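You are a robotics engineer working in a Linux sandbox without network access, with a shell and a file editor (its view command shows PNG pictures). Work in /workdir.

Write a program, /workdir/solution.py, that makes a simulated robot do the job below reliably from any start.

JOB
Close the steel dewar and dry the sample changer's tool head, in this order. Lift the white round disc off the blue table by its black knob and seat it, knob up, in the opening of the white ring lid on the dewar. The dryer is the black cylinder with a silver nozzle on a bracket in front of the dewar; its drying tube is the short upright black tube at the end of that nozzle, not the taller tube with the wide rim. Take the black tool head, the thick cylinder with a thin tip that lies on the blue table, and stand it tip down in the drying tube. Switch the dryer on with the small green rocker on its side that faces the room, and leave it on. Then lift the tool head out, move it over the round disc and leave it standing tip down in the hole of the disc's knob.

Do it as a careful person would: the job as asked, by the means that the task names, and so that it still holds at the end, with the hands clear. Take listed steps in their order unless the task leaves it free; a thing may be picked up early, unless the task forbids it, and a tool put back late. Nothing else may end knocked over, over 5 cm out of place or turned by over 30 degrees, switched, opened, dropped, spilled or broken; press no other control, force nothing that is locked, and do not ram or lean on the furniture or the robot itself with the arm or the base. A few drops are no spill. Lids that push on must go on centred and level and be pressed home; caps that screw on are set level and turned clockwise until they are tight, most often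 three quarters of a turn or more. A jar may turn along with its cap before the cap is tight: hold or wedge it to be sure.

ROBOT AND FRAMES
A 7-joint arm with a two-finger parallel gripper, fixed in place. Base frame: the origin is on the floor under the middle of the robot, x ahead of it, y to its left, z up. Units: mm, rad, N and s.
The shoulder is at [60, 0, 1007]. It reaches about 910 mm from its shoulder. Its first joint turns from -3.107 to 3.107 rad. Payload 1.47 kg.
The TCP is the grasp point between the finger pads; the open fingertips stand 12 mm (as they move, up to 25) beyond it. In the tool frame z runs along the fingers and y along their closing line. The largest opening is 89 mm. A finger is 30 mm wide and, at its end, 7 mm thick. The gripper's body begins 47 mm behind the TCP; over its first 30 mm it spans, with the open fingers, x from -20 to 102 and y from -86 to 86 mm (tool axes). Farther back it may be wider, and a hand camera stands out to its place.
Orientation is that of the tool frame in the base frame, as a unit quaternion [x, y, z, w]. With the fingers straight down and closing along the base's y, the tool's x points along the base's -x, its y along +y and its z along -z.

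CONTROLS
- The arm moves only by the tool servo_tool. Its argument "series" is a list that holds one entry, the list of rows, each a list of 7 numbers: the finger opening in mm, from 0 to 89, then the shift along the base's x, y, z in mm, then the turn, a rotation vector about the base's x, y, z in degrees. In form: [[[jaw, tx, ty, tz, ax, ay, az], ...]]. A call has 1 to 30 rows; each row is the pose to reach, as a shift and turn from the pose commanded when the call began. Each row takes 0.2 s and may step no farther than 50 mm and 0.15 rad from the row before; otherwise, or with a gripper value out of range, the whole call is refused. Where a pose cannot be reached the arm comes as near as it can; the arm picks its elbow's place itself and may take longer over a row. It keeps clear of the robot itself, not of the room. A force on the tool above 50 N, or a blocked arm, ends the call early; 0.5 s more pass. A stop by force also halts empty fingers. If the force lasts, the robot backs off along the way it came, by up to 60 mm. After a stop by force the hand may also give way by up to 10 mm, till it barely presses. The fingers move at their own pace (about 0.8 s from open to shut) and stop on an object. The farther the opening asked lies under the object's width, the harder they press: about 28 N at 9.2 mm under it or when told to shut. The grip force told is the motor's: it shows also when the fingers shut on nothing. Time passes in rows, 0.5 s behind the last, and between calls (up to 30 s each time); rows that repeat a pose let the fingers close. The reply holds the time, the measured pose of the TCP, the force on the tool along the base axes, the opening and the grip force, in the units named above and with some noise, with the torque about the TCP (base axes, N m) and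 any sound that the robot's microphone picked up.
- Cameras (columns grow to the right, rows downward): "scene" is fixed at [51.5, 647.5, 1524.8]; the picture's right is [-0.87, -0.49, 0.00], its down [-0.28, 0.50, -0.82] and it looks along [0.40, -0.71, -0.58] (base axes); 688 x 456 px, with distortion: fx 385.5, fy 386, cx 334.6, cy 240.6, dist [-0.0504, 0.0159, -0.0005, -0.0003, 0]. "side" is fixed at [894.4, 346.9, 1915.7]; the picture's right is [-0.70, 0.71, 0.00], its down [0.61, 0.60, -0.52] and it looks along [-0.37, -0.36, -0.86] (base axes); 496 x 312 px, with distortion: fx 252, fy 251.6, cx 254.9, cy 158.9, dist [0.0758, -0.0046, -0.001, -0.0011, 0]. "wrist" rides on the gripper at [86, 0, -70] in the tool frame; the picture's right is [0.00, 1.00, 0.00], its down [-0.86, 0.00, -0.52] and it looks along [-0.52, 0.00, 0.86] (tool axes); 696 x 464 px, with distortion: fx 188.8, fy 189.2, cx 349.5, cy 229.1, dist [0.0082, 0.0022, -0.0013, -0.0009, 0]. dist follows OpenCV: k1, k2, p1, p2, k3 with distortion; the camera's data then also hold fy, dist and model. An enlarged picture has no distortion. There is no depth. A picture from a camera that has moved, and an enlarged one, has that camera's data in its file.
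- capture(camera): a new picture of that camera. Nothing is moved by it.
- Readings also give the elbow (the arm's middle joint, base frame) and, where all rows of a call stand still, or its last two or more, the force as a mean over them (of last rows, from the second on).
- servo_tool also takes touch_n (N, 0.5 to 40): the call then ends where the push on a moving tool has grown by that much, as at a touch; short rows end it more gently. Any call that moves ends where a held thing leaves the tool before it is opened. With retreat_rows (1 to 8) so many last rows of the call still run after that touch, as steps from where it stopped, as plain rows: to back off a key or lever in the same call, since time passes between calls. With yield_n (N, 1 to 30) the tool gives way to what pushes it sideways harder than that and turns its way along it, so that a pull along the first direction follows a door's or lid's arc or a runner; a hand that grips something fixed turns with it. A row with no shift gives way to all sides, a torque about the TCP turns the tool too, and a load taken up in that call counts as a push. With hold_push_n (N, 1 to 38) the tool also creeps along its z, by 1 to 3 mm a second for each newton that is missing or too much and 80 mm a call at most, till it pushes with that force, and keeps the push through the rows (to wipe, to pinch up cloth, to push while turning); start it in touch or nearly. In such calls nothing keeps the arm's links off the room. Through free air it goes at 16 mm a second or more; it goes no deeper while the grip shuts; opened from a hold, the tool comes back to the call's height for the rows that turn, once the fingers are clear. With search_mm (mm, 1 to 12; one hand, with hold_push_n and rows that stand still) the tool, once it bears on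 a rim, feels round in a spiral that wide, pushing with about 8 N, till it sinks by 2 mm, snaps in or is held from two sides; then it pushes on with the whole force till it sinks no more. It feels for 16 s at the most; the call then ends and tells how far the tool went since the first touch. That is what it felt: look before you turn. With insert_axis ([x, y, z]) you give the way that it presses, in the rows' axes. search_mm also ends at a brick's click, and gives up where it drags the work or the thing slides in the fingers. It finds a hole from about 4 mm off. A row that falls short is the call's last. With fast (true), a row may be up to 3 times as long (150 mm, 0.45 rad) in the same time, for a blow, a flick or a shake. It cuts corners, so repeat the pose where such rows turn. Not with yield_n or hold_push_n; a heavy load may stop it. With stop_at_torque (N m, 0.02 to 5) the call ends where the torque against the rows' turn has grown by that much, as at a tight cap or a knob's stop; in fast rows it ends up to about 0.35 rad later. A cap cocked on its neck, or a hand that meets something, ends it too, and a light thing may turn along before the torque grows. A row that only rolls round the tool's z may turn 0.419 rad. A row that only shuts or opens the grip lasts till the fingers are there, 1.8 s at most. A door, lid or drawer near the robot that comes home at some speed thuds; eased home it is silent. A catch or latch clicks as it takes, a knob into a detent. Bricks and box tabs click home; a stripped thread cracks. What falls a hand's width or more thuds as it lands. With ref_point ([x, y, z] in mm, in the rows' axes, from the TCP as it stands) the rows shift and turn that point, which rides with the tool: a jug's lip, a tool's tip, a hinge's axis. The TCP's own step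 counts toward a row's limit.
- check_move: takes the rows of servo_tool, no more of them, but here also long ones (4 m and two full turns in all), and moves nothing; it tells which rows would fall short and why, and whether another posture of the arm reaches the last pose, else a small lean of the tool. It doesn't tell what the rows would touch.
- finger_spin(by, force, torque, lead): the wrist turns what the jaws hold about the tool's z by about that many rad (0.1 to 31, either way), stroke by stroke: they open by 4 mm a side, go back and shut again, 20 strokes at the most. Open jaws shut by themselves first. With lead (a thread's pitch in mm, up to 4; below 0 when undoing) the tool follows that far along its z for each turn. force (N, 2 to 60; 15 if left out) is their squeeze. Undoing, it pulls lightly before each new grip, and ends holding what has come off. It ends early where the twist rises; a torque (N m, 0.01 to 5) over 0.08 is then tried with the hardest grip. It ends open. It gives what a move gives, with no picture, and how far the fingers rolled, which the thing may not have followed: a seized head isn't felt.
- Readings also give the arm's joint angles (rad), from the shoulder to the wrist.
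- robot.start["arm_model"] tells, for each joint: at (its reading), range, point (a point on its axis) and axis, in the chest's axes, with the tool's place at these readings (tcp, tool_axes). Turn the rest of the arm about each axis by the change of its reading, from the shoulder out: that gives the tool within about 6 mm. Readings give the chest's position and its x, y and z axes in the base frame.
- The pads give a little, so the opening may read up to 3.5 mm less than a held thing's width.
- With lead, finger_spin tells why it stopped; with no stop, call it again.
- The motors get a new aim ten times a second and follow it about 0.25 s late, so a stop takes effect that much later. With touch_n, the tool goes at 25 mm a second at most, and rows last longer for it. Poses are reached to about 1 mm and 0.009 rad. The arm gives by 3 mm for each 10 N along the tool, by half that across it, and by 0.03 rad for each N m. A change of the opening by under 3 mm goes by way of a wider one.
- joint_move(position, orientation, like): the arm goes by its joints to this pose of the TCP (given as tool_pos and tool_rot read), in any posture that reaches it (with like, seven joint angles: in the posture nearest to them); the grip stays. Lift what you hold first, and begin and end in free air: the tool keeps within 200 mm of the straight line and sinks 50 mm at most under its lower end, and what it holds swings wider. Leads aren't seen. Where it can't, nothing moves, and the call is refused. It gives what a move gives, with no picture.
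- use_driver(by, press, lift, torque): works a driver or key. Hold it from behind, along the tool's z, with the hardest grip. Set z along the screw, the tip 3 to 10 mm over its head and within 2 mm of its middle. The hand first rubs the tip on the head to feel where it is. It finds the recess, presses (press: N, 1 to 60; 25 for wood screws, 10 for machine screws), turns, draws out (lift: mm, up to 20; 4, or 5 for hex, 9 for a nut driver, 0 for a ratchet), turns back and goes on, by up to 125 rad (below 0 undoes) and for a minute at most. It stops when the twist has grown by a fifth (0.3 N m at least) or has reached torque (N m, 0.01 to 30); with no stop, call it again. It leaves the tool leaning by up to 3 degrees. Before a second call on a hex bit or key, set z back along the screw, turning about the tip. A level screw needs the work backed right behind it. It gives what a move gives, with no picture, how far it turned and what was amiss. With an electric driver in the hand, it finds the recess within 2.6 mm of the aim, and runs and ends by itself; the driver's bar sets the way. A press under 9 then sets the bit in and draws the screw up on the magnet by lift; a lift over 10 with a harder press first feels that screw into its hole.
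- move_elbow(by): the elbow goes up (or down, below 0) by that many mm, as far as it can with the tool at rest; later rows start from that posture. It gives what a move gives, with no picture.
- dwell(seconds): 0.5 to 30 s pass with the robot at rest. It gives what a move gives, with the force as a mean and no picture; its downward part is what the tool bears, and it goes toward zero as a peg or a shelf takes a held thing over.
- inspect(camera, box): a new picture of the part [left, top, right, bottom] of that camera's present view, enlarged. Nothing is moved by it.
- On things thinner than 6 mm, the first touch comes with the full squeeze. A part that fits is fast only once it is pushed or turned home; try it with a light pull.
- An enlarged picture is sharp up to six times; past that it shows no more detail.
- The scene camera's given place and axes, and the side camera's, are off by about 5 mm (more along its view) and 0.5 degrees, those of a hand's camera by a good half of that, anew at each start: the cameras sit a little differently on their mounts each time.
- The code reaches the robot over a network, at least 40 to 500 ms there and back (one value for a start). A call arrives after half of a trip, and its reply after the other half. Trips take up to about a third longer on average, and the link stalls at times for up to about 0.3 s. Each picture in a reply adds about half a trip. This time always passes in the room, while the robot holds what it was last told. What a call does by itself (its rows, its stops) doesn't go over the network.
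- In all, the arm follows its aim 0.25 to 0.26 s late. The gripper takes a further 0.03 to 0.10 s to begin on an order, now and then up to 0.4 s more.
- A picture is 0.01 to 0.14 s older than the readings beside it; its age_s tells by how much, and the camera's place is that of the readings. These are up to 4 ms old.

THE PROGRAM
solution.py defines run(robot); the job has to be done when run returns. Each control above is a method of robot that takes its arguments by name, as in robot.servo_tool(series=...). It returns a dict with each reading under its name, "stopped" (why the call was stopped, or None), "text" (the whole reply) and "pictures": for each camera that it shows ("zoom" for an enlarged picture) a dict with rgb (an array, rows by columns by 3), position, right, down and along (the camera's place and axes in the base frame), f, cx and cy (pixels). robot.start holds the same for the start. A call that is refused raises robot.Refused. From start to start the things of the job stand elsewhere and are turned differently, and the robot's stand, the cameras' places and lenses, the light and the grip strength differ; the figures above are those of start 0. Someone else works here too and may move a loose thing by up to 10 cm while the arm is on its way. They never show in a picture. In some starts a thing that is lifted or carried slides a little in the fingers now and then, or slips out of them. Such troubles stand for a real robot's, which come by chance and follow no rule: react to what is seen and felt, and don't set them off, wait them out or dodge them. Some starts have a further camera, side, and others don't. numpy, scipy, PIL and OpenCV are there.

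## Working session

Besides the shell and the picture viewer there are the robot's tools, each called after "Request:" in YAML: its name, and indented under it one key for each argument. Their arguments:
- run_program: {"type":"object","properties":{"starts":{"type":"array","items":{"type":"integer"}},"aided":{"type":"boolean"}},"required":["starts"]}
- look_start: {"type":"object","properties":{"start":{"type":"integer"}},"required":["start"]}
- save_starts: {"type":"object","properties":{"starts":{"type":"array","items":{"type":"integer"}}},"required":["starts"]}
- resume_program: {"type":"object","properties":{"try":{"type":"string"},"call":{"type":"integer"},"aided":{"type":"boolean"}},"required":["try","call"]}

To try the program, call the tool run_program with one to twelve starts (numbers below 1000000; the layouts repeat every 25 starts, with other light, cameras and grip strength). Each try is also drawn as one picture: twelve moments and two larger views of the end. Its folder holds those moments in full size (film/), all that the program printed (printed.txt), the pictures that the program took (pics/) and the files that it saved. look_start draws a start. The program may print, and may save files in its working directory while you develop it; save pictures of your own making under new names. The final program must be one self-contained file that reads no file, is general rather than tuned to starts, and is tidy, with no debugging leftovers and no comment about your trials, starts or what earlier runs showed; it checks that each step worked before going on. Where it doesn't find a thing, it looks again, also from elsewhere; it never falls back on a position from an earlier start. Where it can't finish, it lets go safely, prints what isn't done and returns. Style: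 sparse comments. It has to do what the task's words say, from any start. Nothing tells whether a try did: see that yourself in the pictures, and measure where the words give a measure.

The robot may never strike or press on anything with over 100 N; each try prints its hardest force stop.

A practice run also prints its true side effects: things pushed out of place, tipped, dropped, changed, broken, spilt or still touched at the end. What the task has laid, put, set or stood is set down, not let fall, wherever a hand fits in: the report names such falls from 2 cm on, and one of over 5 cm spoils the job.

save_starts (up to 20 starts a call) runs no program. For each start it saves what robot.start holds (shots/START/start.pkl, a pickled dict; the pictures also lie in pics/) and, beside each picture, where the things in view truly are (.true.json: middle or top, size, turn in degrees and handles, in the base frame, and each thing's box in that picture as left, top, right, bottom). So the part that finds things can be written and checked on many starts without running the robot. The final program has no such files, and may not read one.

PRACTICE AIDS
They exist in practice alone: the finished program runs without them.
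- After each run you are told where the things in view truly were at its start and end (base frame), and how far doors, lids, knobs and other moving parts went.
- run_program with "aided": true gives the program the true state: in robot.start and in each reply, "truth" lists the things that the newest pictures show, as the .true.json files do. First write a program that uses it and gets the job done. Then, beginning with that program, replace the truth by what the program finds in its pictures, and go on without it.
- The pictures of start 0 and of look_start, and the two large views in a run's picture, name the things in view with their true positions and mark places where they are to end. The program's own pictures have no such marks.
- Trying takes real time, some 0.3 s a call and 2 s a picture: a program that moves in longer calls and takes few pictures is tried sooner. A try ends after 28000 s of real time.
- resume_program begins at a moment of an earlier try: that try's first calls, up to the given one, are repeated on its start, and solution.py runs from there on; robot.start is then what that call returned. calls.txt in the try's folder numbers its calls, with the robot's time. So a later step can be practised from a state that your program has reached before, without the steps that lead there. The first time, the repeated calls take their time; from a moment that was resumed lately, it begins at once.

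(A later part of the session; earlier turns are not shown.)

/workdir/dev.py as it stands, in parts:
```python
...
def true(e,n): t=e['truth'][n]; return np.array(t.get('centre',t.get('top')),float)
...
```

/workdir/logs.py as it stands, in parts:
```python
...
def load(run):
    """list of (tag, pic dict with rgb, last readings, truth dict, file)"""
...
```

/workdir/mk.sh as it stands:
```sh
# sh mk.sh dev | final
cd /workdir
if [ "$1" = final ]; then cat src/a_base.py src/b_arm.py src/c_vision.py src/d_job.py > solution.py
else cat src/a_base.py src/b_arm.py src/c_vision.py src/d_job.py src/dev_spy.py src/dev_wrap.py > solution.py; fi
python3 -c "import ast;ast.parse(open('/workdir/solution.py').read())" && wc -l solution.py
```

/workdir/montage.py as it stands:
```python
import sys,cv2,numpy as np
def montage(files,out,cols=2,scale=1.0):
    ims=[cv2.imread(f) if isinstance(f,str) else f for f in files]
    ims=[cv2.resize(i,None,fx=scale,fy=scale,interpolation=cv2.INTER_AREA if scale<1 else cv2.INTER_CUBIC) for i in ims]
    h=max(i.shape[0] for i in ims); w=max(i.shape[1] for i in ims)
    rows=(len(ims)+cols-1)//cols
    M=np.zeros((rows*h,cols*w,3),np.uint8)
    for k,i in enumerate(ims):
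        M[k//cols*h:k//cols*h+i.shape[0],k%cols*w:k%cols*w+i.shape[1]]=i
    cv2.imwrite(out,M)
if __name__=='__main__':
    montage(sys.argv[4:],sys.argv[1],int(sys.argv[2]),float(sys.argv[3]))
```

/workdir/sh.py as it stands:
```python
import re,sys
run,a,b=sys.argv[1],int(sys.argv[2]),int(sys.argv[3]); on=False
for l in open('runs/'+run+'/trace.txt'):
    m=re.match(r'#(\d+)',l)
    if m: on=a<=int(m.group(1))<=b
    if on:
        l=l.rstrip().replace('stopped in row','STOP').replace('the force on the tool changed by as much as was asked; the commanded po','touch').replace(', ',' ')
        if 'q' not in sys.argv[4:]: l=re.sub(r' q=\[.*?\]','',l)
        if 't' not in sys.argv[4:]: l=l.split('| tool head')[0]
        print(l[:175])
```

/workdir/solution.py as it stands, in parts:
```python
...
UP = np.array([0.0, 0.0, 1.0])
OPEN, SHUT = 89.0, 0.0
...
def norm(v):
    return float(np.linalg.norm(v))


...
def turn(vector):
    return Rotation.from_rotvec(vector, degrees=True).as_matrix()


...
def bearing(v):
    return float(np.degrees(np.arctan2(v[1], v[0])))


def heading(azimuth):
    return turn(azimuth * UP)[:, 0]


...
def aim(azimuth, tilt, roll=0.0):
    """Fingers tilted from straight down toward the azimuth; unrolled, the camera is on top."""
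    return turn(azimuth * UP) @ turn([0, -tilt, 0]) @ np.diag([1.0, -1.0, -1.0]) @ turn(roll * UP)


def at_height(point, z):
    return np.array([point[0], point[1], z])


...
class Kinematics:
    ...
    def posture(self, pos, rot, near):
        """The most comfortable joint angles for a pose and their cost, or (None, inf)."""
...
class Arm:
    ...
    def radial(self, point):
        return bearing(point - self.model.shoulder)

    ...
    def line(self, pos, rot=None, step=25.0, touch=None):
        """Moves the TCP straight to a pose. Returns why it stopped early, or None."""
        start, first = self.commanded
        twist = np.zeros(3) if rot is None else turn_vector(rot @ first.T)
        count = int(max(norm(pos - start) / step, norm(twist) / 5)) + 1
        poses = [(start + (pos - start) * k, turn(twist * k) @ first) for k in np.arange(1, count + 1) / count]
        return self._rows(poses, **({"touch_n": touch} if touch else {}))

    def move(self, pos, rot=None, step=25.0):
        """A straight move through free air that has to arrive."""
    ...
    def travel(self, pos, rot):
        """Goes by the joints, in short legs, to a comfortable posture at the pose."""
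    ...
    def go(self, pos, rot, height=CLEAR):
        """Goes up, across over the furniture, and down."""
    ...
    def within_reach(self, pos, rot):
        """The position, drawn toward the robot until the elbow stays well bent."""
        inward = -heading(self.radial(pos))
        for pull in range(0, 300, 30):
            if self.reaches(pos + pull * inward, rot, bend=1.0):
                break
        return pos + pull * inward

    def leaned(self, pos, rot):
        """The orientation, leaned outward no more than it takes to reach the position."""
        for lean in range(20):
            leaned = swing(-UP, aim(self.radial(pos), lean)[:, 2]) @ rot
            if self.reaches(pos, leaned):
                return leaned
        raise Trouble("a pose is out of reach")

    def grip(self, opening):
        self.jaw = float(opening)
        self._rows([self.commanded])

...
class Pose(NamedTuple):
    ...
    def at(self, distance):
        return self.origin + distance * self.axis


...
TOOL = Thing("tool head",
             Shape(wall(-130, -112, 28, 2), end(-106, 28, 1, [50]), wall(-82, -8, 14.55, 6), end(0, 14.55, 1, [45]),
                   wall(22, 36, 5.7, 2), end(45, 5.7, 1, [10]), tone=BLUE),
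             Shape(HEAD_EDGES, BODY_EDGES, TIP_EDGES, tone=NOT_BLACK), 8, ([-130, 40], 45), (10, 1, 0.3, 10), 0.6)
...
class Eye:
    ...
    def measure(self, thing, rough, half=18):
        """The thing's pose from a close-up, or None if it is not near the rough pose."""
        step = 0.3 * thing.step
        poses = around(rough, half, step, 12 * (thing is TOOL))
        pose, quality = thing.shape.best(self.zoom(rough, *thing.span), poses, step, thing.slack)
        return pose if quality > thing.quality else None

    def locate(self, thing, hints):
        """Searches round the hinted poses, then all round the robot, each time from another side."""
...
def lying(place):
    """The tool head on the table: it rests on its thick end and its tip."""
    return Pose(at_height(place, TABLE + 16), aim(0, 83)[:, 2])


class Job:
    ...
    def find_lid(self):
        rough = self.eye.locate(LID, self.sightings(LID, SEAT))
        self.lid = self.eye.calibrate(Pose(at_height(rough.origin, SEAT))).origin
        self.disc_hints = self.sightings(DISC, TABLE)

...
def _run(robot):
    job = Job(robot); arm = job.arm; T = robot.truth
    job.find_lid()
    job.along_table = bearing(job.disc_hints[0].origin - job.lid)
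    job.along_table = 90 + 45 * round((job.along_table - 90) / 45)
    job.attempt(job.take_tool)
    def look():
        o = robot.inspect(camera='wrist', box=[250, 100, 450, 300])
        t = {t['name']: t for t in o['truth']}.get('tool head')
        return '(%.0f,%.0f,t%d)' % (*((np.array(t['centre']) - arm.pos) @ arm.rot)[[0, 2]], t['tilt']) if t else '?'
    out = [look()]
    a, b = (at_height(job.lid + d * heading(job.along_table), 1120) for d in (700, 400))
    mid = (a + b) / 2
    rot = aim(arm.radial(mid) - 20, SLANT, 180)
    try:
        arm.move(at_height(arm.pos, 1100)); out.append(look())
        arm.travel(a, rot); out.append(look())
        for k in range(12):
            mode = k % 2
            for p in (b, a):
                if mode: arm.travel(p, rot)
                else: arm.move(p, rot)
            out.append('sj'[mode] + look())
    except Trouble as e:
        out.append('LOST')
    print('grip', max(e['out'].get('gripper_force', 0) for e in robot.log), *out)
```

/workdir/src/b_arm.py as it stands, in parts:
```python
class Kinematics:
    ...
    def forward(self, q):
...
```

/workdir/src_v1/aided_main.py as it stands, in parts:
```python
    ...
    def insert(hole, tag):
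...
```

View /workdir/v/m1.png

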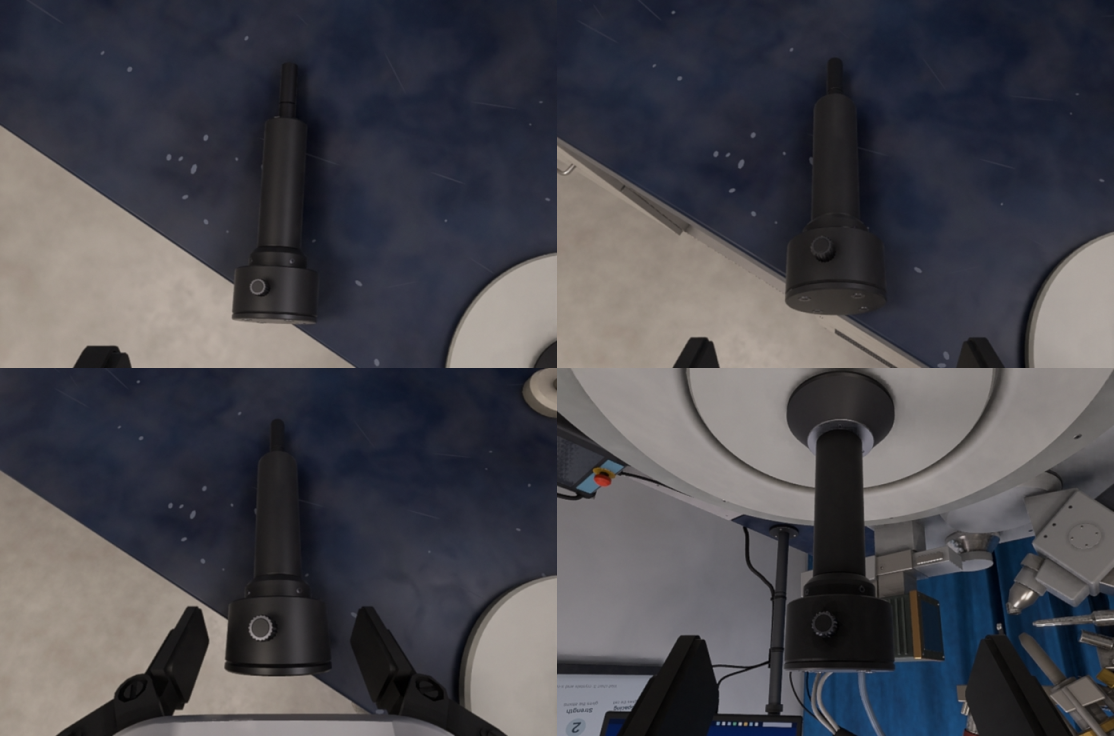

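```bash
cd /workdir && cat dev.py | head -40; sh mk.sh final; cp solution.py v/sol.py; cat > t30.py <<'E'
import sys,pickle,json,glob,numpy as np
sys.path.insert(0,'v'); from sol import *
np.set_printoptions(precision=2,suppress=True,linewidth=200)
seen=set()
for s in range(25):
    S=pickle.load(open(f'shots/{s}/start.pkl','rb')); K=Kinematics(S)
    T={}
    for f in glob.glob(f'shots/{s}/pics/*.true.json'):
        d=json.load(open(f)); d=d if isinstance(d,list) else d.get('things',d)
        for t in d: T[t['name']]=t
    if 'ring lid' not in T and 'ring lid seat' not in T: print(s,'no lid'); continue
    L=T.get('ring lid') or T['ring lid seat']; lid=np.array(L.get('centre') or L['top'],float); yaw=L['yaw']+90
    key=(round(lid[0]),round(lid[1]),yaw)
    if key in seen: continue
    seen.add(key)
    W=lambda u,v,z: at_height(lid+turn(yaw*UP)@[u,v,0],z)
    rad=lambda p: bearing(p-K.shoulder)
    a=aim(32+yaw,83)[:,2]; g=W(-27,640,825)-31*a
    for lean in range(-7,30):
        r=aim(32+yaw,lean,180); q,c=K.posture(g,r,np.zeros(7))
        if q is not None and q[3]>0.7: break
    print(s,key,'r=%.0f dh=%.0f lean'%(norm((g-K.shoulder)[:2]),32+yaw-rad(g)),lean,q,'%.2f'%c)
    for name,p in (('tube',W(-244,-386,1004)),('knob',W(0,0,1117))):
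        q,c=K.posture(p,aim(rad(p),90),np.zeros(7)); print('      ',name,'r=%.0f'%norm((p-K.shoulder)[:2]),q,'%.2f'%c)
E
python3 t30.py
```

```text
import glob, time, logs, pickle
for f in ('src/a_base.py','src/b_arm.py','src/c_vision.py'): exec(compile(open(f).read(),f,'exec'))
from montage import montage
np.set_printoptions(precision=2,suppress=True,linewidth=170)
def pic(e,mount=None):
    p=Picture(logs.rgb(e)); del e['pic']['rgb']
    return p.remount(mount) if mount is not None and e['name'] in('wrist','zoom') else p
def draw(p,*items,scale=1):
    im=np.ascontiguousarray(p.rgb[...,::-1].astype(np.uint8)); im=cv2.resize(im,None,fx=scale,fy=scale,interpolation=cv2.INTER_CUBIC)
    for k,(sh,pose) in enumerate(items):
        for u in p.project(sh.outline(pose,p.eye)[0]): cv2.circle(im,tuple(int(v) for v in np.round(((u+.5)*scale-.5)*16)),16,[(0,0,255),(0,255,0),(255,0,255)][k%3],-1,cv2.LINE_AA,4)
    return im
def true(e,n): t=e['truth'][n]; return np.array(t.get('centre',t.get('top')),float)
def calib(run):
    L=logs.load(run); E=[e for e in L if e['tag'] in('lid0','lid1','lid2','lid3')]
    return L,LID.fit([pic(e) for e in E],Pose(true(E[0],'ring lid seat')+[2,-2,0]),(20,.1,.01,.01),8,(5,.5))
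import os
_cal={}
if os.path.exists('cal.pkl'): _cal=pickle.load(open('cal.pkl','rb'))
def mount(run):
    if run not in _cal: _cal[run]=calib(run)[1][2]; pickle.dump(_cal,open('cal.pkl','wb'))
    return logs.load(run),_cal[run]
def runmount(run):
    import re
    l=[l for l in open(run+'/trace.txt') if 'CAL' in l][-1]
    return np.array(eval(re.findall(r'\[.*?\]',l)[1]))
def hand(e): return np.array(e['last']['tool_pos']),Rotation.from_quat(e['last']['tool_rot']).as_matrix()
840 solution.py
0 (679, -218, 0.0) r=696 dh=-4 lean -3 [ 0.43  1.13  0.5   0.76 -0.45  1.39 -2.93] 1.50
       tube r=711 [-1.01  0.72 -0.    1.92 -0.   -1.07  0.  ] 0.01
       knob r=656 [-0.34  0.32  0.    2.18 -0.   -0.93  0.  ] 0.01
1 (679, -168, 0.0) r=727 dh=-7 lean 4 [ 0.51  1.12  0.43  0.77 -0.42  1.24 -2.88] 1.15
       tube r=669 [-0.98  0.63 -0.    2.1  -0.   -1.16  0.  ] 0.01
       knob r=642 [-0.27  0.28  0.    2.24 -0.   -0.95  0.  ] 0.01
2 (528, 291, 45.0) r=695 dh=-14 lean -4 [ 1.46  1.11  0.31  0.73 -0.26  1.39 -2.82] 1.00
       tube r=589 [-0.27  0.49 -0.    2.41  0.   -1.32 -0.  ] 0.06
       knob r=551 [ 0.56  0.04 -0.    2.57  0.   -1.04 -0.  ] 0.02
3 (493, 326, 45.0) r=731 dh=-17 lean 5 [ 1.55  1.1   0.22  0.77 -0.23  1.2  -2.77] 0.66
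       tube r=547 [-0.22  0.42  0.    2.56 -0.   -1.41  0.  ] 0.22
       knob r=542 [ 0.64  0.02  0.    2.6  -0.   -1.05  0.  ] 0.02
4 (528, 362, 45.0) r=766 dh=-14 lean 13 [ 1.51  1.15  0.22  0.74 -0.3   1.06 -2.78] 0.85
       tube r=575 [-0.15  0.46  0.    2.46 -0.   -1.35 -0.  ] 0.10
       knob r=592 [ 0.66  0.15  0.    2.43 -0.   -1.01  0.  ] 0.01
6 (563, 326, 45.0) r=730 dh=-11 lean 4 [ 1.42  1.14  0.32  0.72 -0.32  1.25 -2.84] 1.18
       tube r=615 [-0.2   0.53  0.    2.31 -0.   -1.27 -0.  ] 0.02
       knob r=600 [ 0.57  0.17  0.    2.4  -0.   -1.   -0.  ] 0.01
7 (629, -168, 0.0) r=688 dh=-9 lean -5 [ 0.56  1.11  0.4   0.75 -0.34  1.41 -2.86] 1.14
       tube r=642 [-1.04  0.58  0.    2.21  0.   -1.22 -0.  ] 0.02
       knob r=593 [-0.29  0.16 -0.    2.42  0.   -1.   -0.  ] 0.01
8 (479, -318, 0.0) r=477 dh=-8 lean -7 [ 0.11  0.35  0.61  2.06 -0.23  0.92 -2.84] 0.72
       tube r=725 [-1.33  0.75  0.    1.86  0.   -1.04 -0.  ] 0.01
       knob r=526 [-0.65 -0.03  0.    2.66  0.   -1.06 -0.  ] 0.02
13 (629, -218, 0.0) r=656 dh=-6 lean -7 [ 0.37  0.99  0.55  1.03 -0.44  1.35 -2.84] 0.67
       tube r=686 [-1.08  0.67 -0.    2.03 -0.   -1.13 -0.  ] 0.01
       knob r=609 [-0.37  0.2   0.    2.36 -0.   -0.99 -0.  ] 0.01
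15 (493, 255, 45.0) r=660 dh=-17 lean -7 [ 1.46  0.96  0.31  1.02 -0.22  1.32 -2.76] 0.22
       tube r=567 [-0.34  0.45 -0.    2.49  0.   -1.37 -0.  ] 0.13
       knob r=503 [ 0.53 -0.1   0.    2.74  0.   -1.07 -0.  ] 0.02
19 (429, -268, 0.0) r=476 dh=-16 lean -7 [ 0.48  0.31  0.37  2.07 -0.1   0.9  -2.79] 0.34
       tube r=666 [-1.38  0.63  0.    2.12  0.   -1.17 -0.  ] 0.02
       knob r=456 [-0.63 -0.26 -0.    2.9   0.   -1.07 -0.  ] 0.19
20 (599, 291, 45.0) r=697 dh=-8 lean -3 [ 1.32  1.12  0.42  0.76 -0.37  1.38 -2.88] 1.20
       tube r=658 [-0.24  0.61  0.    2.15  0.   -1.19  0.  ] 0.01
       knob r=612 [ 0.49  0.21 -0.    2.35  0.   -0.98  0.  ] 0.01
```

```bash
cd /workdir && cat > src/exp13.py <<'E'

SAVE_PICS = True
def _run(robot):
    job = Job(robot); arm = job.arm; T = robot.truth; eye = job.eye
    job.find_lid()
    job.along_table = bearing(job.disc_hints[0].origin - job.lid)
    job.along_table = 90 + 45 * round((job.along_table - 90) / 45)
    def look():
        robot.tag = 'held'
        o = robot.inspect(camera='wrist', box=[200, 150, 500, 400])
        t = {t['name']: t for t in o['truth']}.get('tool head')
        return '(%.0f,%.0f,t%d,o%.0f)' % (*((np.array(t['centre']) - arm.pos) @ arm.rot)[[0, 2]], t['tilt'], arm.opening) if t else '?'
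    out = []
    try:
        tool = eye.locate(TOOL, [lying(job.lid + 600 * heading(job.along_table))])
        rot = aim(bearing(tool.axis), -7, 180)
        rot = arm.leaned(tool.at(-76) + 50 * UP, rot)
        arm.go(arm.within_reach(tool.at(-76) + 90 * UP, rot), rot)
        robot.capture(camera='wrist')
        tool = eye.measure(TOOL, tool, half=9)
        grasp = tool.at(-76) - 5 * rot[:, 2]
        arm.grip(60)
        arm.move(grasp + 45 * UP, rot)
        arm.line(grasp, step=10, touch=5)
        robot.capture(camera='wrist')
        arm.grip(SHUT); out.append(look())
        arm.move(arm.pos + 15 * UP, step=5); out.append(look())
        away = heading(job.along_table - 90)
        a, b = (at_height(job.lid + d * heading(job.along_table) + 30 * away, 950) for d in (640, 400))
        a[2] = b[2] = 1000
        az = arm.radial(arm.pos)
        arm.move(arm.pos + 45 * UP, aim(az, 45, -90))
        arm.move(arm.pos + 65 * UP, aim(az, 90)); out.append(look())
        robot.capture(camera='wrist')
        rot = aim(az, 90)
        for k in range(10):
            for p in (b, a, b, a): arm.move(p, rot)
            out.append(look())
    except Trouble as e:
        out.append('LOST ' + str(e)[:60])
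    print('grip', max(e['out'].get('gripper_force', 0) for e in robot.log), *out)
E
sh mk.sh dev; cat src/exp13.py >> solution.py
```

```text
907 solution.py
```

Request:
run_program:
  starts: [24,11]
  aided: true

```text
start 24: the program ran to its end; ended at 77 s after 33 calls; force stops 0; side effects: tool head is still touched; picture: runs/036_start24/film.png
truly, at the start (base frame, mm): round disc middle [612.0, 239.0, 815.0], turned -111.0 degrees; ring lid seat top [629.0, -168.0, 1008.0], turned -90.0 degrees; tool head middle [602.0, 472.0, 825.0], turned -90.0 degrees; drying tube top [385.0, -554.0, 882.0], turned -90.0 degrees; dryer switch middle [347.0, -398.0, 863.0], turned to 12.0 degrees (shut 12.0, open -12.0); disc port top [612.0, 239.0, 786.0], turned -111.0 degrees; ring lid middle [629.0, -168.0, 1005.0], turned -90.0 degrees
truly, at the end (base frame, mm): round disc middle [612.0, 239.0, 815.0], turned -111.0 degrees; ring lid seat top [629.0, -168.0, 1008.0], turned -90.0 degrees; tool head middle [622.0, 348.0, 948.0], turned 53.0 degrees; drying tube top [385.0, -554.0, 882.0], turned -90.0 degrees; disc port top [612.0, 239.0, 786.0], turned -111.0 degrees; x-ray lamp middle [814.0, 250.0, 885.0], turned -90.0 degrees; left shutter lamp middle [852.0, 327.0, 885.0], turned -90.0 degrees; right shutter lamp middle [799.0, 174.0, 885.0], turned -90.0 degrees; lamp lead middle [888.0, 269.0, 809.0]; lamp lead middle [866.0, 215.0, 809.0]; left mirror knob middle [940.0, 312.0, 1039.0], turned to 0.0 degrees (shut -150.0, open 150.0); lamp lead middle [861.0, 163.0, 809.0]; spot lamp lead middle [799.0, 59.0, 883.0]; small spot lamp middle [848.0, 34.0, 943.0], turned -90.0 degrees; right mirror knob middle [945.0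, 96.0, 1033.0], turned to 40.0 degrees (shut -150.0, open 150.0)
truly, parts that move: dryer switch turns from 12 (shut) to -12 (open) degrees: 12 at the start, 12 to 12 on the way, 12 at the end; cream cable tag turns from -70 (shut) to 70 (open) degrees: -0 at the start, -0 to -0 on the way, -0 at the end; yellow cable tag turns from -70 (shut) to 70 (open) degrees: 0 at the start, 0 to 0 on the way, 0 at the end; right mirror knob turns from -150 (shut) to 150 (open) degrees: 40 at the start, 40 to 40 on the way, 40 at the end; left mirror knob turns from -150 (shut) to 150 (open) degrees: 0 at the start, 0 to 0 on the way, 0 at the end
grip 27.9 (-29,2,t83,o29) (-29,3,t83,o29) (-30,4,t2,o29) LOST a move was stopped: stopped in row 7: the arm was blocked; t

start 11: the program ran to its end; ended at 77 s after 33 calls; force stops 0; side effects: tool head is still touched; picture: runs/036_start11/film.png
truly, at the start (base frame, mm): round disc middle [647.0, 237.0, 815.0], turned -177.0 degrees; ring lid seat top [629.0, -168.0, 1008.0], turned -90.0 degrees; tool head middle [602.0, 472.0, 825.0], turned -90.0 degrees; drying tube top [385.0, -554.0, 882.0], turned -90.0 degrees; dryer switch middle [347.0, -398.0, 863.0], turned to 12.0 degrees (shut 12.0, open -12.0); disc port top [647.0, 237.0, 786.0], turned -177.0 degrees; ring lid middle [629.0, -168.0, 1005.0], turned -90.0 degrees
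truly, at the end (base frame, mm): round disc middle [647.0, 237.0, 815.0], turned -177.0 degrees; ring lid seat top [629.0, -168.0, 1008.0], turned -90.0 degrees; tool head middle [622.0, 346.0, 951.0], turned 53.0 degrees; drying tube top [385.0, -554.0, 882.0], turned -90.0 degrees; disc port top [647.0, 237.0, 786.0], turned -177.0 degrees; x-ray lamp middle [814.0, 250.0, 885.0], turned -90.0 degrees; left shutter lamp middle [852.0, 327.0, 885.0], turned -90.0 degrees; right shutter lamp middle [799.0, 174.0, 885.0], turned -90.0 degrees; lamp lead middle [866.0, 215.0, 809.0]; lamp lead middle [888.0, 269.0, 809.0]; left mirror knob middle [940.0, 312.0, 1039.0], turned to 0.0 degrees (shut -150.0, open 150.0); lamp lead middle [861.0, 163.0, 809.0]; spot lamp lead middle [799.0, 59.0, 883.0]; yellow cable tag middle [631.0, 2.0, 825.0], turned to 0.0 degrees (shut -70.0, open 70.0); cream cable tag middle [618.0, -4.0, 834.0], turned to -0.0 degrees (shut -70.0, open 70.0); small spot lamp middle [848.0, 34.0, 943.0], turned -90.0 degrees
truly, parts that move: dryer switch turns from 12 (shut) to -12 (open) degrees: 12 at the start, 12 to 12 on the way, 12 at the end; cream cable tag turns from -70 (shut) to 70 (open) degrees: -0 at the start, -0 to -0 on the way, -0 at the end; yellow cable tag turns from -70 (shut) to 70 (open) degrees: 0 at the start, 0 to 0 on the way, 0 at the end; right mirror knob turns from -150 (shut) to 150 (open) degrees: 40 at the start, 40 to 40 on the way, 40 at the end; left mirror knob turns from -150 (shut) to 150 (open) degrees: 0 at the start, 0 to 0 on the way, 0 at the end
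grip 28.2 (-30,2,t83,o29) (-29,3,t83,o29) (-29,6,t2,o29) LOST a move was stopped: stopped in row 7: the arm was blocked; t
```

```bash
cd /workdir && python3 sh.py 036_start24 14 33 q; cd runs/036_start24/pics; ls | tail -22 | grep png | tr '\n' ' '; python3 ../../../montage.py ../../../v/m1.png 3 0.75 $(ls *.png | tail -8) ../film/11*
```

```text
#14 joint t=31 p=[551.8 373.6 1115.5] F=[-0.1 -0.5 -0.4] o=89.0 q=[0.61 0.04 0.04 1.82 -0.0 0.67 0.01]
#15 capture locate-head | round disc [612.0 239.0 815.0] t0 y-111.0 
#16 inspect measure-head | round disc [612.0 239.0 815.0] t0 y-111.0 
      BEST measure q=0.72 [641.6 495.7 815.7] tilt 83.0 az 32
#17 joint t=48 p=[442.4 336.0 1159.9] F=[0.3 0.3 -0.6] o=89.0 q=[0.41 0.25 0.38 1.18 -0.07 1.78 -2.92]
#18 servo t=52 p=[555.1 435.6 915.8] F=[0.4 -0.2 -0.1] o=89.0 q=[0.52 0.81 0.35 1.03 -0.23 1.38 -2.88]
#19 capture start | round disc [612.0 239.0 815.0] t0 y-111.0 
#20 inspect measure-head | round disc [612.0 239.0 815.0] t0 y-111.0 
      BEST measure q=0.61 [641.0 496.2 815.4] tilt 83.2 az 32
#21 servo t=55 p=[555.3 435.5 915.9] F=[-0.1 -0.2 0.3] o=60.0 q=[0.52 0.81 0.35 1.03 -0.23 1.38 -2.88]
#22 servo t=56 p=[577.4 455.2 872.7] F=[-0.2 0.5 0.0] o=60.0 q=[0.58 1.01 0.33 0.8 -0.26 1.41 -2.89]
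#23 servo t=59 p=[577.3 455.6 828.9] F=[0.1 0.0 0.4] o=60.0 q=[0.56 1.03 0.32 0.89 -0.27 1.3 -2.88]
#24 capture start | round disc [612.0 239.0 815.0] t0 y-111.0 
#25 servo t=62 p=[577.3 455.5 828.7] F=[-0.4 -0.7 0.7] o=28.7 q=[0.56 1.03 0.32 0.89 -0.27 1.3 -2.88]
#26 inspect held | round disc [612.0 239.0 815.0] t0 y-111.0 
#27 servo t=64 p=[577.8 455.8 844.1] F=[-0.8 0.3 -3.0] o=28.7 q=[0.57 1.02 0.33 0.86 -0.26 1.34 -2.88]
#28 inspect held | round disc [612.0 239.0 815.0] t0 y-111.0 
#29 servo t=69 p=[577.2 455.8 889.0] F=[-0.4 0.7 -3.6] o=28.7 q=[0.72 0.52 0.02 1.96 0.15 -0.13 -1.72]
#30 servo t=74 p=[578.3 455.1 954.0] F=[-0.1 -0.2 -4.6] o=29.0 q=[-0.05 1.24 1.1 1.98 -0.12 -1.17 -0.96]
#31 inspect held | round disc [612.0 239.0 815.0] t0 y-111.0 
#32 capture held | round disc [612.0 239.0 815.0] t0 y-111.0 
#33 servo t=77 p=[618.0 345.9 977.2] F=[0.4 0.4 -4.3] o=29.0 q=[-0.42 1.15 1.14 2.18 -0.26 -1.02 -0.88] STOP 7: the arm was blocked; the commanded pose is now the measured one
013_zoom.png 015_zoom.png 019_wrist.png 020_zoom.png 025_wrist.png 026_zoom.png 031_wrist.png 034_zoom.png 036_zoom.png 040_zoom.png 042_wrist.png 
```

View /workdir/v/m1.png

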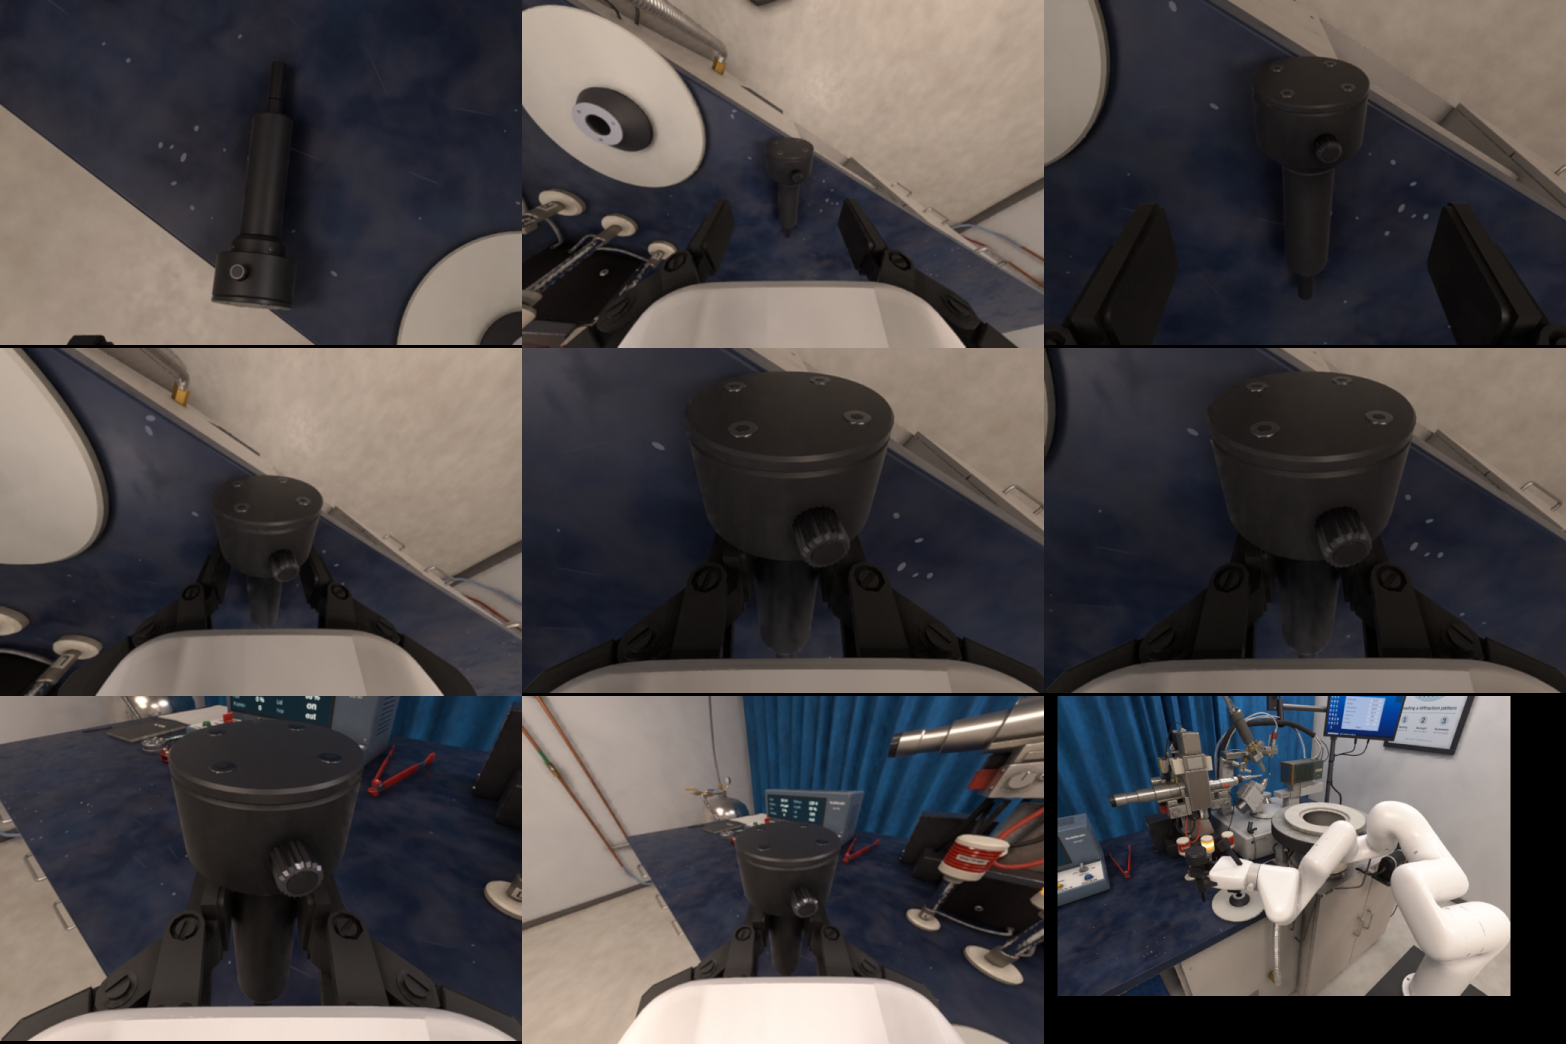

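```bash
cd /workdir && python3 - <<'E'
s=open('src/exp13.py').read()
s=s.replace("a[2] = b[2] = 1000","a[2] = b[2] = 1075").replace("(640, 400)","(700, 400)").replace("+ 30 * away","+ 0 * away")
s=s.replace("arm.move(arm.pos + 45 * UP, aim(az, 45, -90))","arm.travel(arm.pos + 55 * UP, aim(az, 45, -90))").replace("arm.move(arm.pos + 65 * UP, aim(az, 90)); out","arm.travel(arm.pos + 75 * UP, aim(az, 90)); arm.move(at_height(arm.pos, 1075)); out")
s=s.replace("for p in (b, a, b, a): arm.move(p, rot)","for p in (b, a, b, a): arm.travel(p, aim(arm.radial(p), 90))").replace("range(10)","range(8)")
s=s.replace("tool = eye.measure(TOOL, tool, half=9)","tool = eye.measure(TOOL, tool, half=9) or tool")
open('src/exp13.py','w').write(s)
E
sh mk.sh dev; cat src/exp13.py >> solution.py
```

```text
907 solution.py
```

Request:
run_program:
  starts: [24,11,22,12]
  aided: true

```text
start 24: the program ran to its end; ended at 336 s after 111 calls; force stops 0; side effects: tool head is still touched; picture: runs/037_start24/film.png
truly, at the start (base frame, mm): round disc middle [612.0, 239.0, 815.0], turned -111.0 degrees; ring lid seat top [629.0, -168.0, 1008.0], turned -90.0 degrees; tool head middle [602.0, 472.0, 825.0], turned -90.0 degrees; drying tube top [385.0, -554.0, 882.0], turned -90.0 degrees; dryer switch middle [347.0, -398.0, 863.0], turned to 12.0 degrees (shut 12.0, open -12.0); disc port top [612.0, 239.0, 786.0], turned -111.0 degrees; ring lid middle [629.0, -168.0, 1005.0], turned -90.0 degrees
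truly, at the end (base frame, mm): round disc middle [612.0, 239.0, 815.0], turned -111.0 degrees; ring lid seat top [629.0, -168.0, 1008.0], turned -90.0 degrees; tool head middle [638.0, 541.0, 1045.0], turned 54.0 degrees; drying tube top [385.0, -554.0, 882.0], turned -90.0 degrees; disc port top [612.0, 239.0, 786.0], turned -111.0 degrees; left shutter lamp middle [852.0, 327.0, 885.0], turned -90.0 degrees; x-ray lamp middle [814.0, 250.0, 885.0], turned -90.0 degrees; left mirror knob middle [940.0, 312.0, 1039.0], turned to 0.0 degrees (shut -150.0, open 150.0); right shutter lamp middle [799.0, 174.0, 885.0], turned -90.0 degrees; scan button middle [988.0, 650.0, 863.0], slid to -0.0 (shut 0.0, open 3.0)
truly, parts that move: dryer switch turns from 12 (shut) to -12 (open) degrees: 12 at the start, 12 to 12 on the way, 12 at the end; cream cable tag turns from -70 (shut) to 70 (open) degrees: -0 at the start, -0 to -0 on the way, -0 at the end; yellow cable tag turns from -70 (shut) to 70 (open) degrees: 0 at the start, 0 to 0 on the way, 0 at the end; right mirror knob turns from -150 (shut) to 150 (open) degrees: 40 at the start, 40 to 40 on the way, 40 at the end; left mirror knob turns from -150 (shut) to 150 (open) degrees: 0 at the start, 0 to 0 on the way, 0 at the end; scan button slides from 0 (shut) to 3 (open) mm: -0 at the start, -0 to -0 on the way, -0 at the end
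grip 28.7 (-29,2,t83,o29) (-29,3,t83,o29) (-29,11,t1,o29) (-29,8,t0,o29) (-30,3,t0,o29) (-29,5,t0,o29) (-29,6,t0,o29) (-30,12,t1,o29) (-30,13,t0,o29) (-30,14,t0,o29) (-29,14,t0,o29)

start 11: the program ran to its end; ended at 348 s after 111 calls; force stops 0; side effects: tool head is still touched; picture: runs/037_start11/film.png
truly, at the start (base frame, mm): round disc middle [647.0, 237.0, 815.0], turned -177.0 degrees; ring lid seat top [629.0, -168.0, 1008.0], turned -90.0 degrees; tool head middle [602.0, 472.0, 825.0], turned -90.0 degrees; drying tube top [385.0, -554.0, 882.0], turned -90.0 degrees; dryer switch middle [347.0, -398.0, 863.0], turned to 12.0 degrees (shut 12.0, open -12.0); disc port top [647.0, 237.0, 786.0], turned -177.0 degrees; ring lid middle [629.0, -168.0, 1005.0], turned -90.0 degrees
truly, at the end (base frame, mm): round disc middle [647.0, 237.0, 815.0], turned -177.0 degrees; ring lid seat top [629.0, -168.0, 1008.0], turned -90.0 degrees; tool head middle [640.0, 541.0, 1045.0], turned 54.0 degrees; drying tube top [385.0, -554.0, 882.0], turned -90.0 degrees; disc port top [647.0, 237.0, 786.0], turned -177.0 degrees; left shutter lamp middle [852.0, 327.0, 885.0], turned -90.0 degrees; x-ray lamp middle [814.0, 250.0, 885.0], turned -90.0 degrees; left mirror knob middle [940.0, 312.0, 1039.0], turned to 0.0 degrees (shut -150.0, open 150.0); right shutter lamp middle [799.0, 174.0, 885.0], turned -90.0 degrees; scan button middle [988.0, 650.0, 863.0], slid to -0.0 (shut 0.0, open 3.0)
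truly, parts that move: dryer switch turns from 12 (shut) to -12 (open) degrees: 12 at the start, 12 to 12 on the way, 12 at the end; cream cable tag turns from -70 (shut) to 70 (open) degrees: -0 at the start, -0 to -0 on the way, -0 at the end; yellow cable tag turns from -70 (shut) to 70 (open) degrees: 0 at the start, 0 to 0 on the way, 0 at the end; right mirror knob turns from -150 (shut) to 150 (open) degrees: 40 at the start, 40 to 40 on the way, 40 at the end; left mirror knob turns from -150 (shut) to 150 (open) degrees: 0 at the start, 0 to 0 on the way, 0 at the end; scan button slides from 0 (shut) to 3 (open) mm: -0 at the start, -0 to -0 on the way, -0 at the end
grip 28.6 (-29,3,t83,o29) (-29,6,t86,o29) (-29,13,t0,o29) (-30,13,t0,o29) (-29,13,t0,o29) (-29,13,t0,o29) (-28,12,t3,o29) (-29,12,t3,o29) (-30,14,t0,o29) (-29,15,t0,o29) (-30,14,t0,o29)

start 22: the program ran to its end; ended at 57 s after 28 calls; force stops 0; side effects: none; picture: runs/037_start22/film.png
truly, at the start (base frame, mm): round disc middle [255.0, 583.0, 815.0], turned -31.0 degrees; ring lid seat top [528.0, 291.0, 1008.0], turned -45.0 degrees; tool head middle [56.0, 724.0, 825.0], turned -45.0 degrees; drying tube top [628.0, -154.0, 882.0], turned -45.0 degrees; dryer switch middle [491.0, -71.0, 863.0], turned to 12.0 degrees (shut 12.0, open -12.0); disc port top [255.0, 583.0, 786.0], turned -31.0 degrees; ring lid middle [528.0, 291.0, 1005.0], turned -45.0 degrees
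truly, at the end (base frame, mm): round disc middle [255.0, 583.0, 815.0], turned -31.0 degrees; ring lid seat top [528.0, 291.0, 1008.0], turned -45.0 degrees; tool head middle [5.0, 789.0, 818.0], turned -48.0 degrees; drying tube top [628.0, -154.0, 882.0], turned -45.0 degrees; dryer switch middle [491.0, -71.0, 863.0], turned to 12.0 degrees (shut 12.0, open -12.0); disc port top [255.0, 583.0, 786.0], turned -31.0 degrees; left shutter lamp middle [336.0, 798.0, 885.0], turned -45.0 degrees; x-ray lamp middle [363.0, 717.0, 885.0], turned -45.0 degrees; right shutter lamp middle [406.0, 652.0, 885.0], turned -45.0 degrees; left mirror knob middle [408.0, 851.0, 1039.0], turned to 0.0 degrees (shut -150.0, open 150.0); scan button middle [203.0, 1123.0, 863.0], slid to -0.0 (shut 0.0, open 3.0)
truly, parts that move: dryer switch turns from 12 (shut) to -12 (open) degrees: 12 at the start, 12 to 12 on the way, 12 at the end; right mirror knob turns from -150 (shut) to 150 (open) degrees: 40 at the start, 40 to 40 on the way, 40 at the end; left mirror knob turns from -150 (shut) to 150 (open) degrees: 0 at the start, 0 to 0 on the way, 0 at the end; yellow cable tag turns from -70 (shut) to 70 (open) degrees: 0 at the start, 0 to 0 on the way, 0 at the end; scan button slides from 0 (shut) to 3 (open) mm: -0 at the start, -0 to -0 on the way, -0 at the end
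grip 28.2 (-29,3,t83,o29) (-28,4,t83,o29) LOST a move was stopped: the held thing left the tool; the comman

start 12: the program ran to its end; ended at 152 s after 55 calls; force stops 0; side effects: tool head on the floor; picture: runs/037_start12/film.png
truly, at the start (base frame, mm): round disc middle [677.0, 153.0, 815.0], turned -31.0 degrees; ring lid seat top [679.0, -218.0, 1008.0], turned -90.0 degrees; tool head middle [652.0, 422.0, 825.0], turned -90.0 degrees; drying tube top [435.0, -604.0, 882.0], turned -90.0 degrees; disc port top [677.0, 153.0, 786.0], turned -31.0 degrees
truly, at the end (base frame, mm): round disc middle [671.0, 131.0, 815.0], turned -26.0 degrees; ring lid seat top [679.0, -218.0, 1008.0], turned -90.0 degrees; tool head middle [204.0, 326.0, 23.0], turned -62.0 degrees; drying tube top [435.0, -604.0, 882.0], turned -90.0 degrees; disc port top [671.0, 131.0, 786.0], turned -26.0 degrees; left shutter lamp middle [902.0, 277.0, 885.0], turned -90.0 degrees; x-ray lamp middle [864.0, 200.0, 885.0], turned -90.0 degrees; left mirror knob middle [990.0, 262.0, 1039.0], turned to 0.0 degrees (shut -150.0, open 150.0); right shutter lamp middle [849.0, 123.0, 885.0], turned -90.0 degrees; scan button middle [1038.0, 600.0, 863.0], slid to -0.0 (shut 0.0, open 3.0)
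truly, parts that move: cream cable tag turns from -70 (shut) to 70 (open) degrees: -0 at the start, -0 to -0 on the way, -0 at the end; yellow cable tag turns from -70 (shut) to 70 (open) degrees: 0 at the start, 0 to 0 on the way, 0 at the end; dryer switch turns from 12 (shut) to -12 (open) degrees: 12 at the start, 12 to 12 on the way, 12 at the end; right mirror knob turns from -150 (shut) to 150 (open) degrees: 40 at the start, 40 to 40 on the way, 40 at the end; left mirror knob turns from -150 (shut) to 150 (open) degrees: 0 at the start, 0 to 0 on the way, 0 at the end; scan button slides from 0 (shut) to 3 (open) mm: -0 at the start, -0 to -0 on the way, -0 at the end
grip 28.5 (-28,5,t83,o29) (-29,6,t83,o29) (-18,-14,t27,o29) (-18,-14,t27,o29) (-18,-14,t26,o29) LOST a move was stopped: the held thing left the tool; the comman
```

```bash
cd /workdir && python3 sh.py 037_start22 23 30 q; python3 sh.py 037_start12 23 32 q;  python3 sh.py 037_start12 50 56 q; cat > t31.py <<'E'
import sys,pickle,json,glob,numpy as np
sys.path.insert(0,'v'); from sol import *
np.set_printoptions(precision=0,suppress=True,linewidth=200)
for s in (24,11,22,12):
    L=pickle.load(open(f'runs/037_start{s}/log.pkl','rb')); K=Kinematics(L[0]['out'])
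    idx=[i for i,e in enumerate(L) if e['call']=='joint_move' and e['last'].get('opening',99)<35][:2]
    for i in idx:
        q0=np.array(L[i]['last']['joint angles']); q1=np.array(L[i]['out']['joint angles'])
        z=[(lambda p,r:(p+r@[-121,0,4])[2])(*K.forward(q0+(q1-q0)*k)[:2]) for k in np.linspace(0,1,9)]
        z2=[K.forward(q0+(q1-q0)*k)[0][2] for k in np.linspace(0,1,9)]
        print(s,i,'tip',np.array(z),'tcp',np.array(z2), 'dt %.1f'%(L[i]['out']['t']-L[i]['last']['t']))
E
python3 t31.py
```

```text
#23 capture start | round disc [255.0 583.0 815.0] t0 y-31.0 
#24 servo t=53 p=[51.2 696.2 829.2] F=[1.2 -1.7 2.0] o=29.2 q=[1.44 1.06 0.3 0.84 -0.24 1.31 -2.82]
#25 inspect held | round disc [255.0 583.0 815.0] t0 y-31.0 
#26 servo t=54 p=[50.6 696.5 845.0] F=[0.4 -0.4 -4.0] o=29.2 q=[1.44 1.05 0.3 0.81 -0.24 1.34 -2.82]
#27 inspect held | round disc [255.0 583.0 815.0] t0 y-31.0 
#28 joint t=57 p=[37.2 716.9 883.0] F=[0.2 0.8 1.6] o=0.0 q=[1.34 0.62 0.28 1.74 0.05 0.15 -1.89] the held thing left the tool; the commanded pose is now the measured one
#23 capture start | round disc [677.0 153.0 815.0] t0 y-31.0 
#24 servo t=61 p=[627.9 406.4 830.8] F=[-2.3 -0.3 0.4] o=29.3 q=[0.44 1.06 0.41 0.86 -0.36 1.3 -2.95]
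#25 inspect held | round disc [677.0 153.0 815.0] t0 y-31.0 
#26 servo t=63 p=[628.2 407.1 845.6] F=[-0.1 0.5 -4.8] o=29.3 q=[0.44 1.06 0.41 0.82 -0.36 1.34 -2.96]
#27 inspect held | round disc [677.0 153.0 815.0] t0 y-31.0 
#28 joint t=66 p=[628.5 407.0 901.4] F=[-0.2 -1.1 -4.1] o=29.3 q=[0.62 0.52 0.0 1.92 -0.0 -0.09 -1.57]
#29 joint t=71 p=[628.5 406.9 976.3] F=[0.2 0.5 -4.5] o=29.3 q=[1.47 1.41 -1.34 1.97 0.08 -1.11 1.27]
#30 servo t=72 p=[629.0 407.4 1074.4] F=[0.1 -0.5 -5.1] o=29.3 q=[1.51 1.19 -1.47 1.97 -0.18 -1.04 1.31]
#31 inspect held | round disc [671.0 131.0 815.0] t0 y-26.0 
#32 capture held | round disc [671.0 131.0 815.0] t0 y-26.0 
#50 servo t=132 p=[754.0 287.1 1016.1] F=[0.3 -1.1 -4.1] o=29.3 q=[1.13 1.28 -1.35 1.74 -0.16 -0.95 1.42]
#51 servo t=139 p=[739.9 197.4 1001.0] F=[0.7 0.4 -3.7] o=29.3 q=[1.12 1.26 -1.36 1.95 -0.16 -1.04 1.42]
#52 servo t=145 p=[692.2 180.6 1057.9] F=[-0.4 -0.9 -4.5] o=29.3 q=[1.25 1.21 -1.51 2.14 -0.19 -1.14 1.36]
#53 servo t=147 p=[678.5 182.4 1075.0] F=[-0.4 -1.0 -4.0] o=29.3 q=[1.3 1.22 -1.56 2.19 -0.2 -1.15 1.34]
#54 joint t=150 p=[711.8 304.1 921.8] F=[-0.7 -1.2 -3.9] o=29.3 q=[0.95 0.96 -0.72 1.89 -0.08 -0.96 0.6]
#55 joint t=152 p=[679.4 482.8 1076.3] F=[1.4 0.2 1.1] o=0.1 q=[0.66 0.76 0.0 1.59 -0.0 -0.77 0.0] the held thing left the tool; the commanded pose is now the measured one ['h
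24 29 tip [898. 898. 898. 898. 898. 898. 898. 898. 898.] tcp [900. 900. 900. 900. 900. 900. 900. 900. 900.] dt 0.0
24 35 tip [955. 955. 955. 955. 955. 955. 955. 955. 955.] tcp [1076. 1076. 1076. 1076. 1076. 1076. 1076. 1076. 1076.] dt 0.0
11 29 tip [898. 898. 898. 898. 898. 898. 898. 898. 898.] tcp [901. 901. 901. 901. 901. 901. 901. 901. 901.] dt 0.0
11 35 tip [954. 954. 954. 954. 954. 954. 954. 954. 954.] tcp [1075. 1075. 1075. 1075. 1075. 1075. 1075. 1075. 1075.] dt 0.0
22 28 tip [879. 879. 879. 879. 879. 879. 879. 879. 879.] tcp [883. 883. 883. 883. 883. 883. 883. 883. 883.] dt 0.0
12 28 tip [899. 899. 899. 899. 899. 899. 899. 899. 899.] tcp [901. 901. 901. 901. 901. 901. 901. 901. 901.] dt 0.0
12 29 tip [855. 855. 855. 855. 855. 855. 855. 855. 855.] tcp [976. 976. 976. 976. 976. 976. 976. 976. 976.] dt 0.0
```

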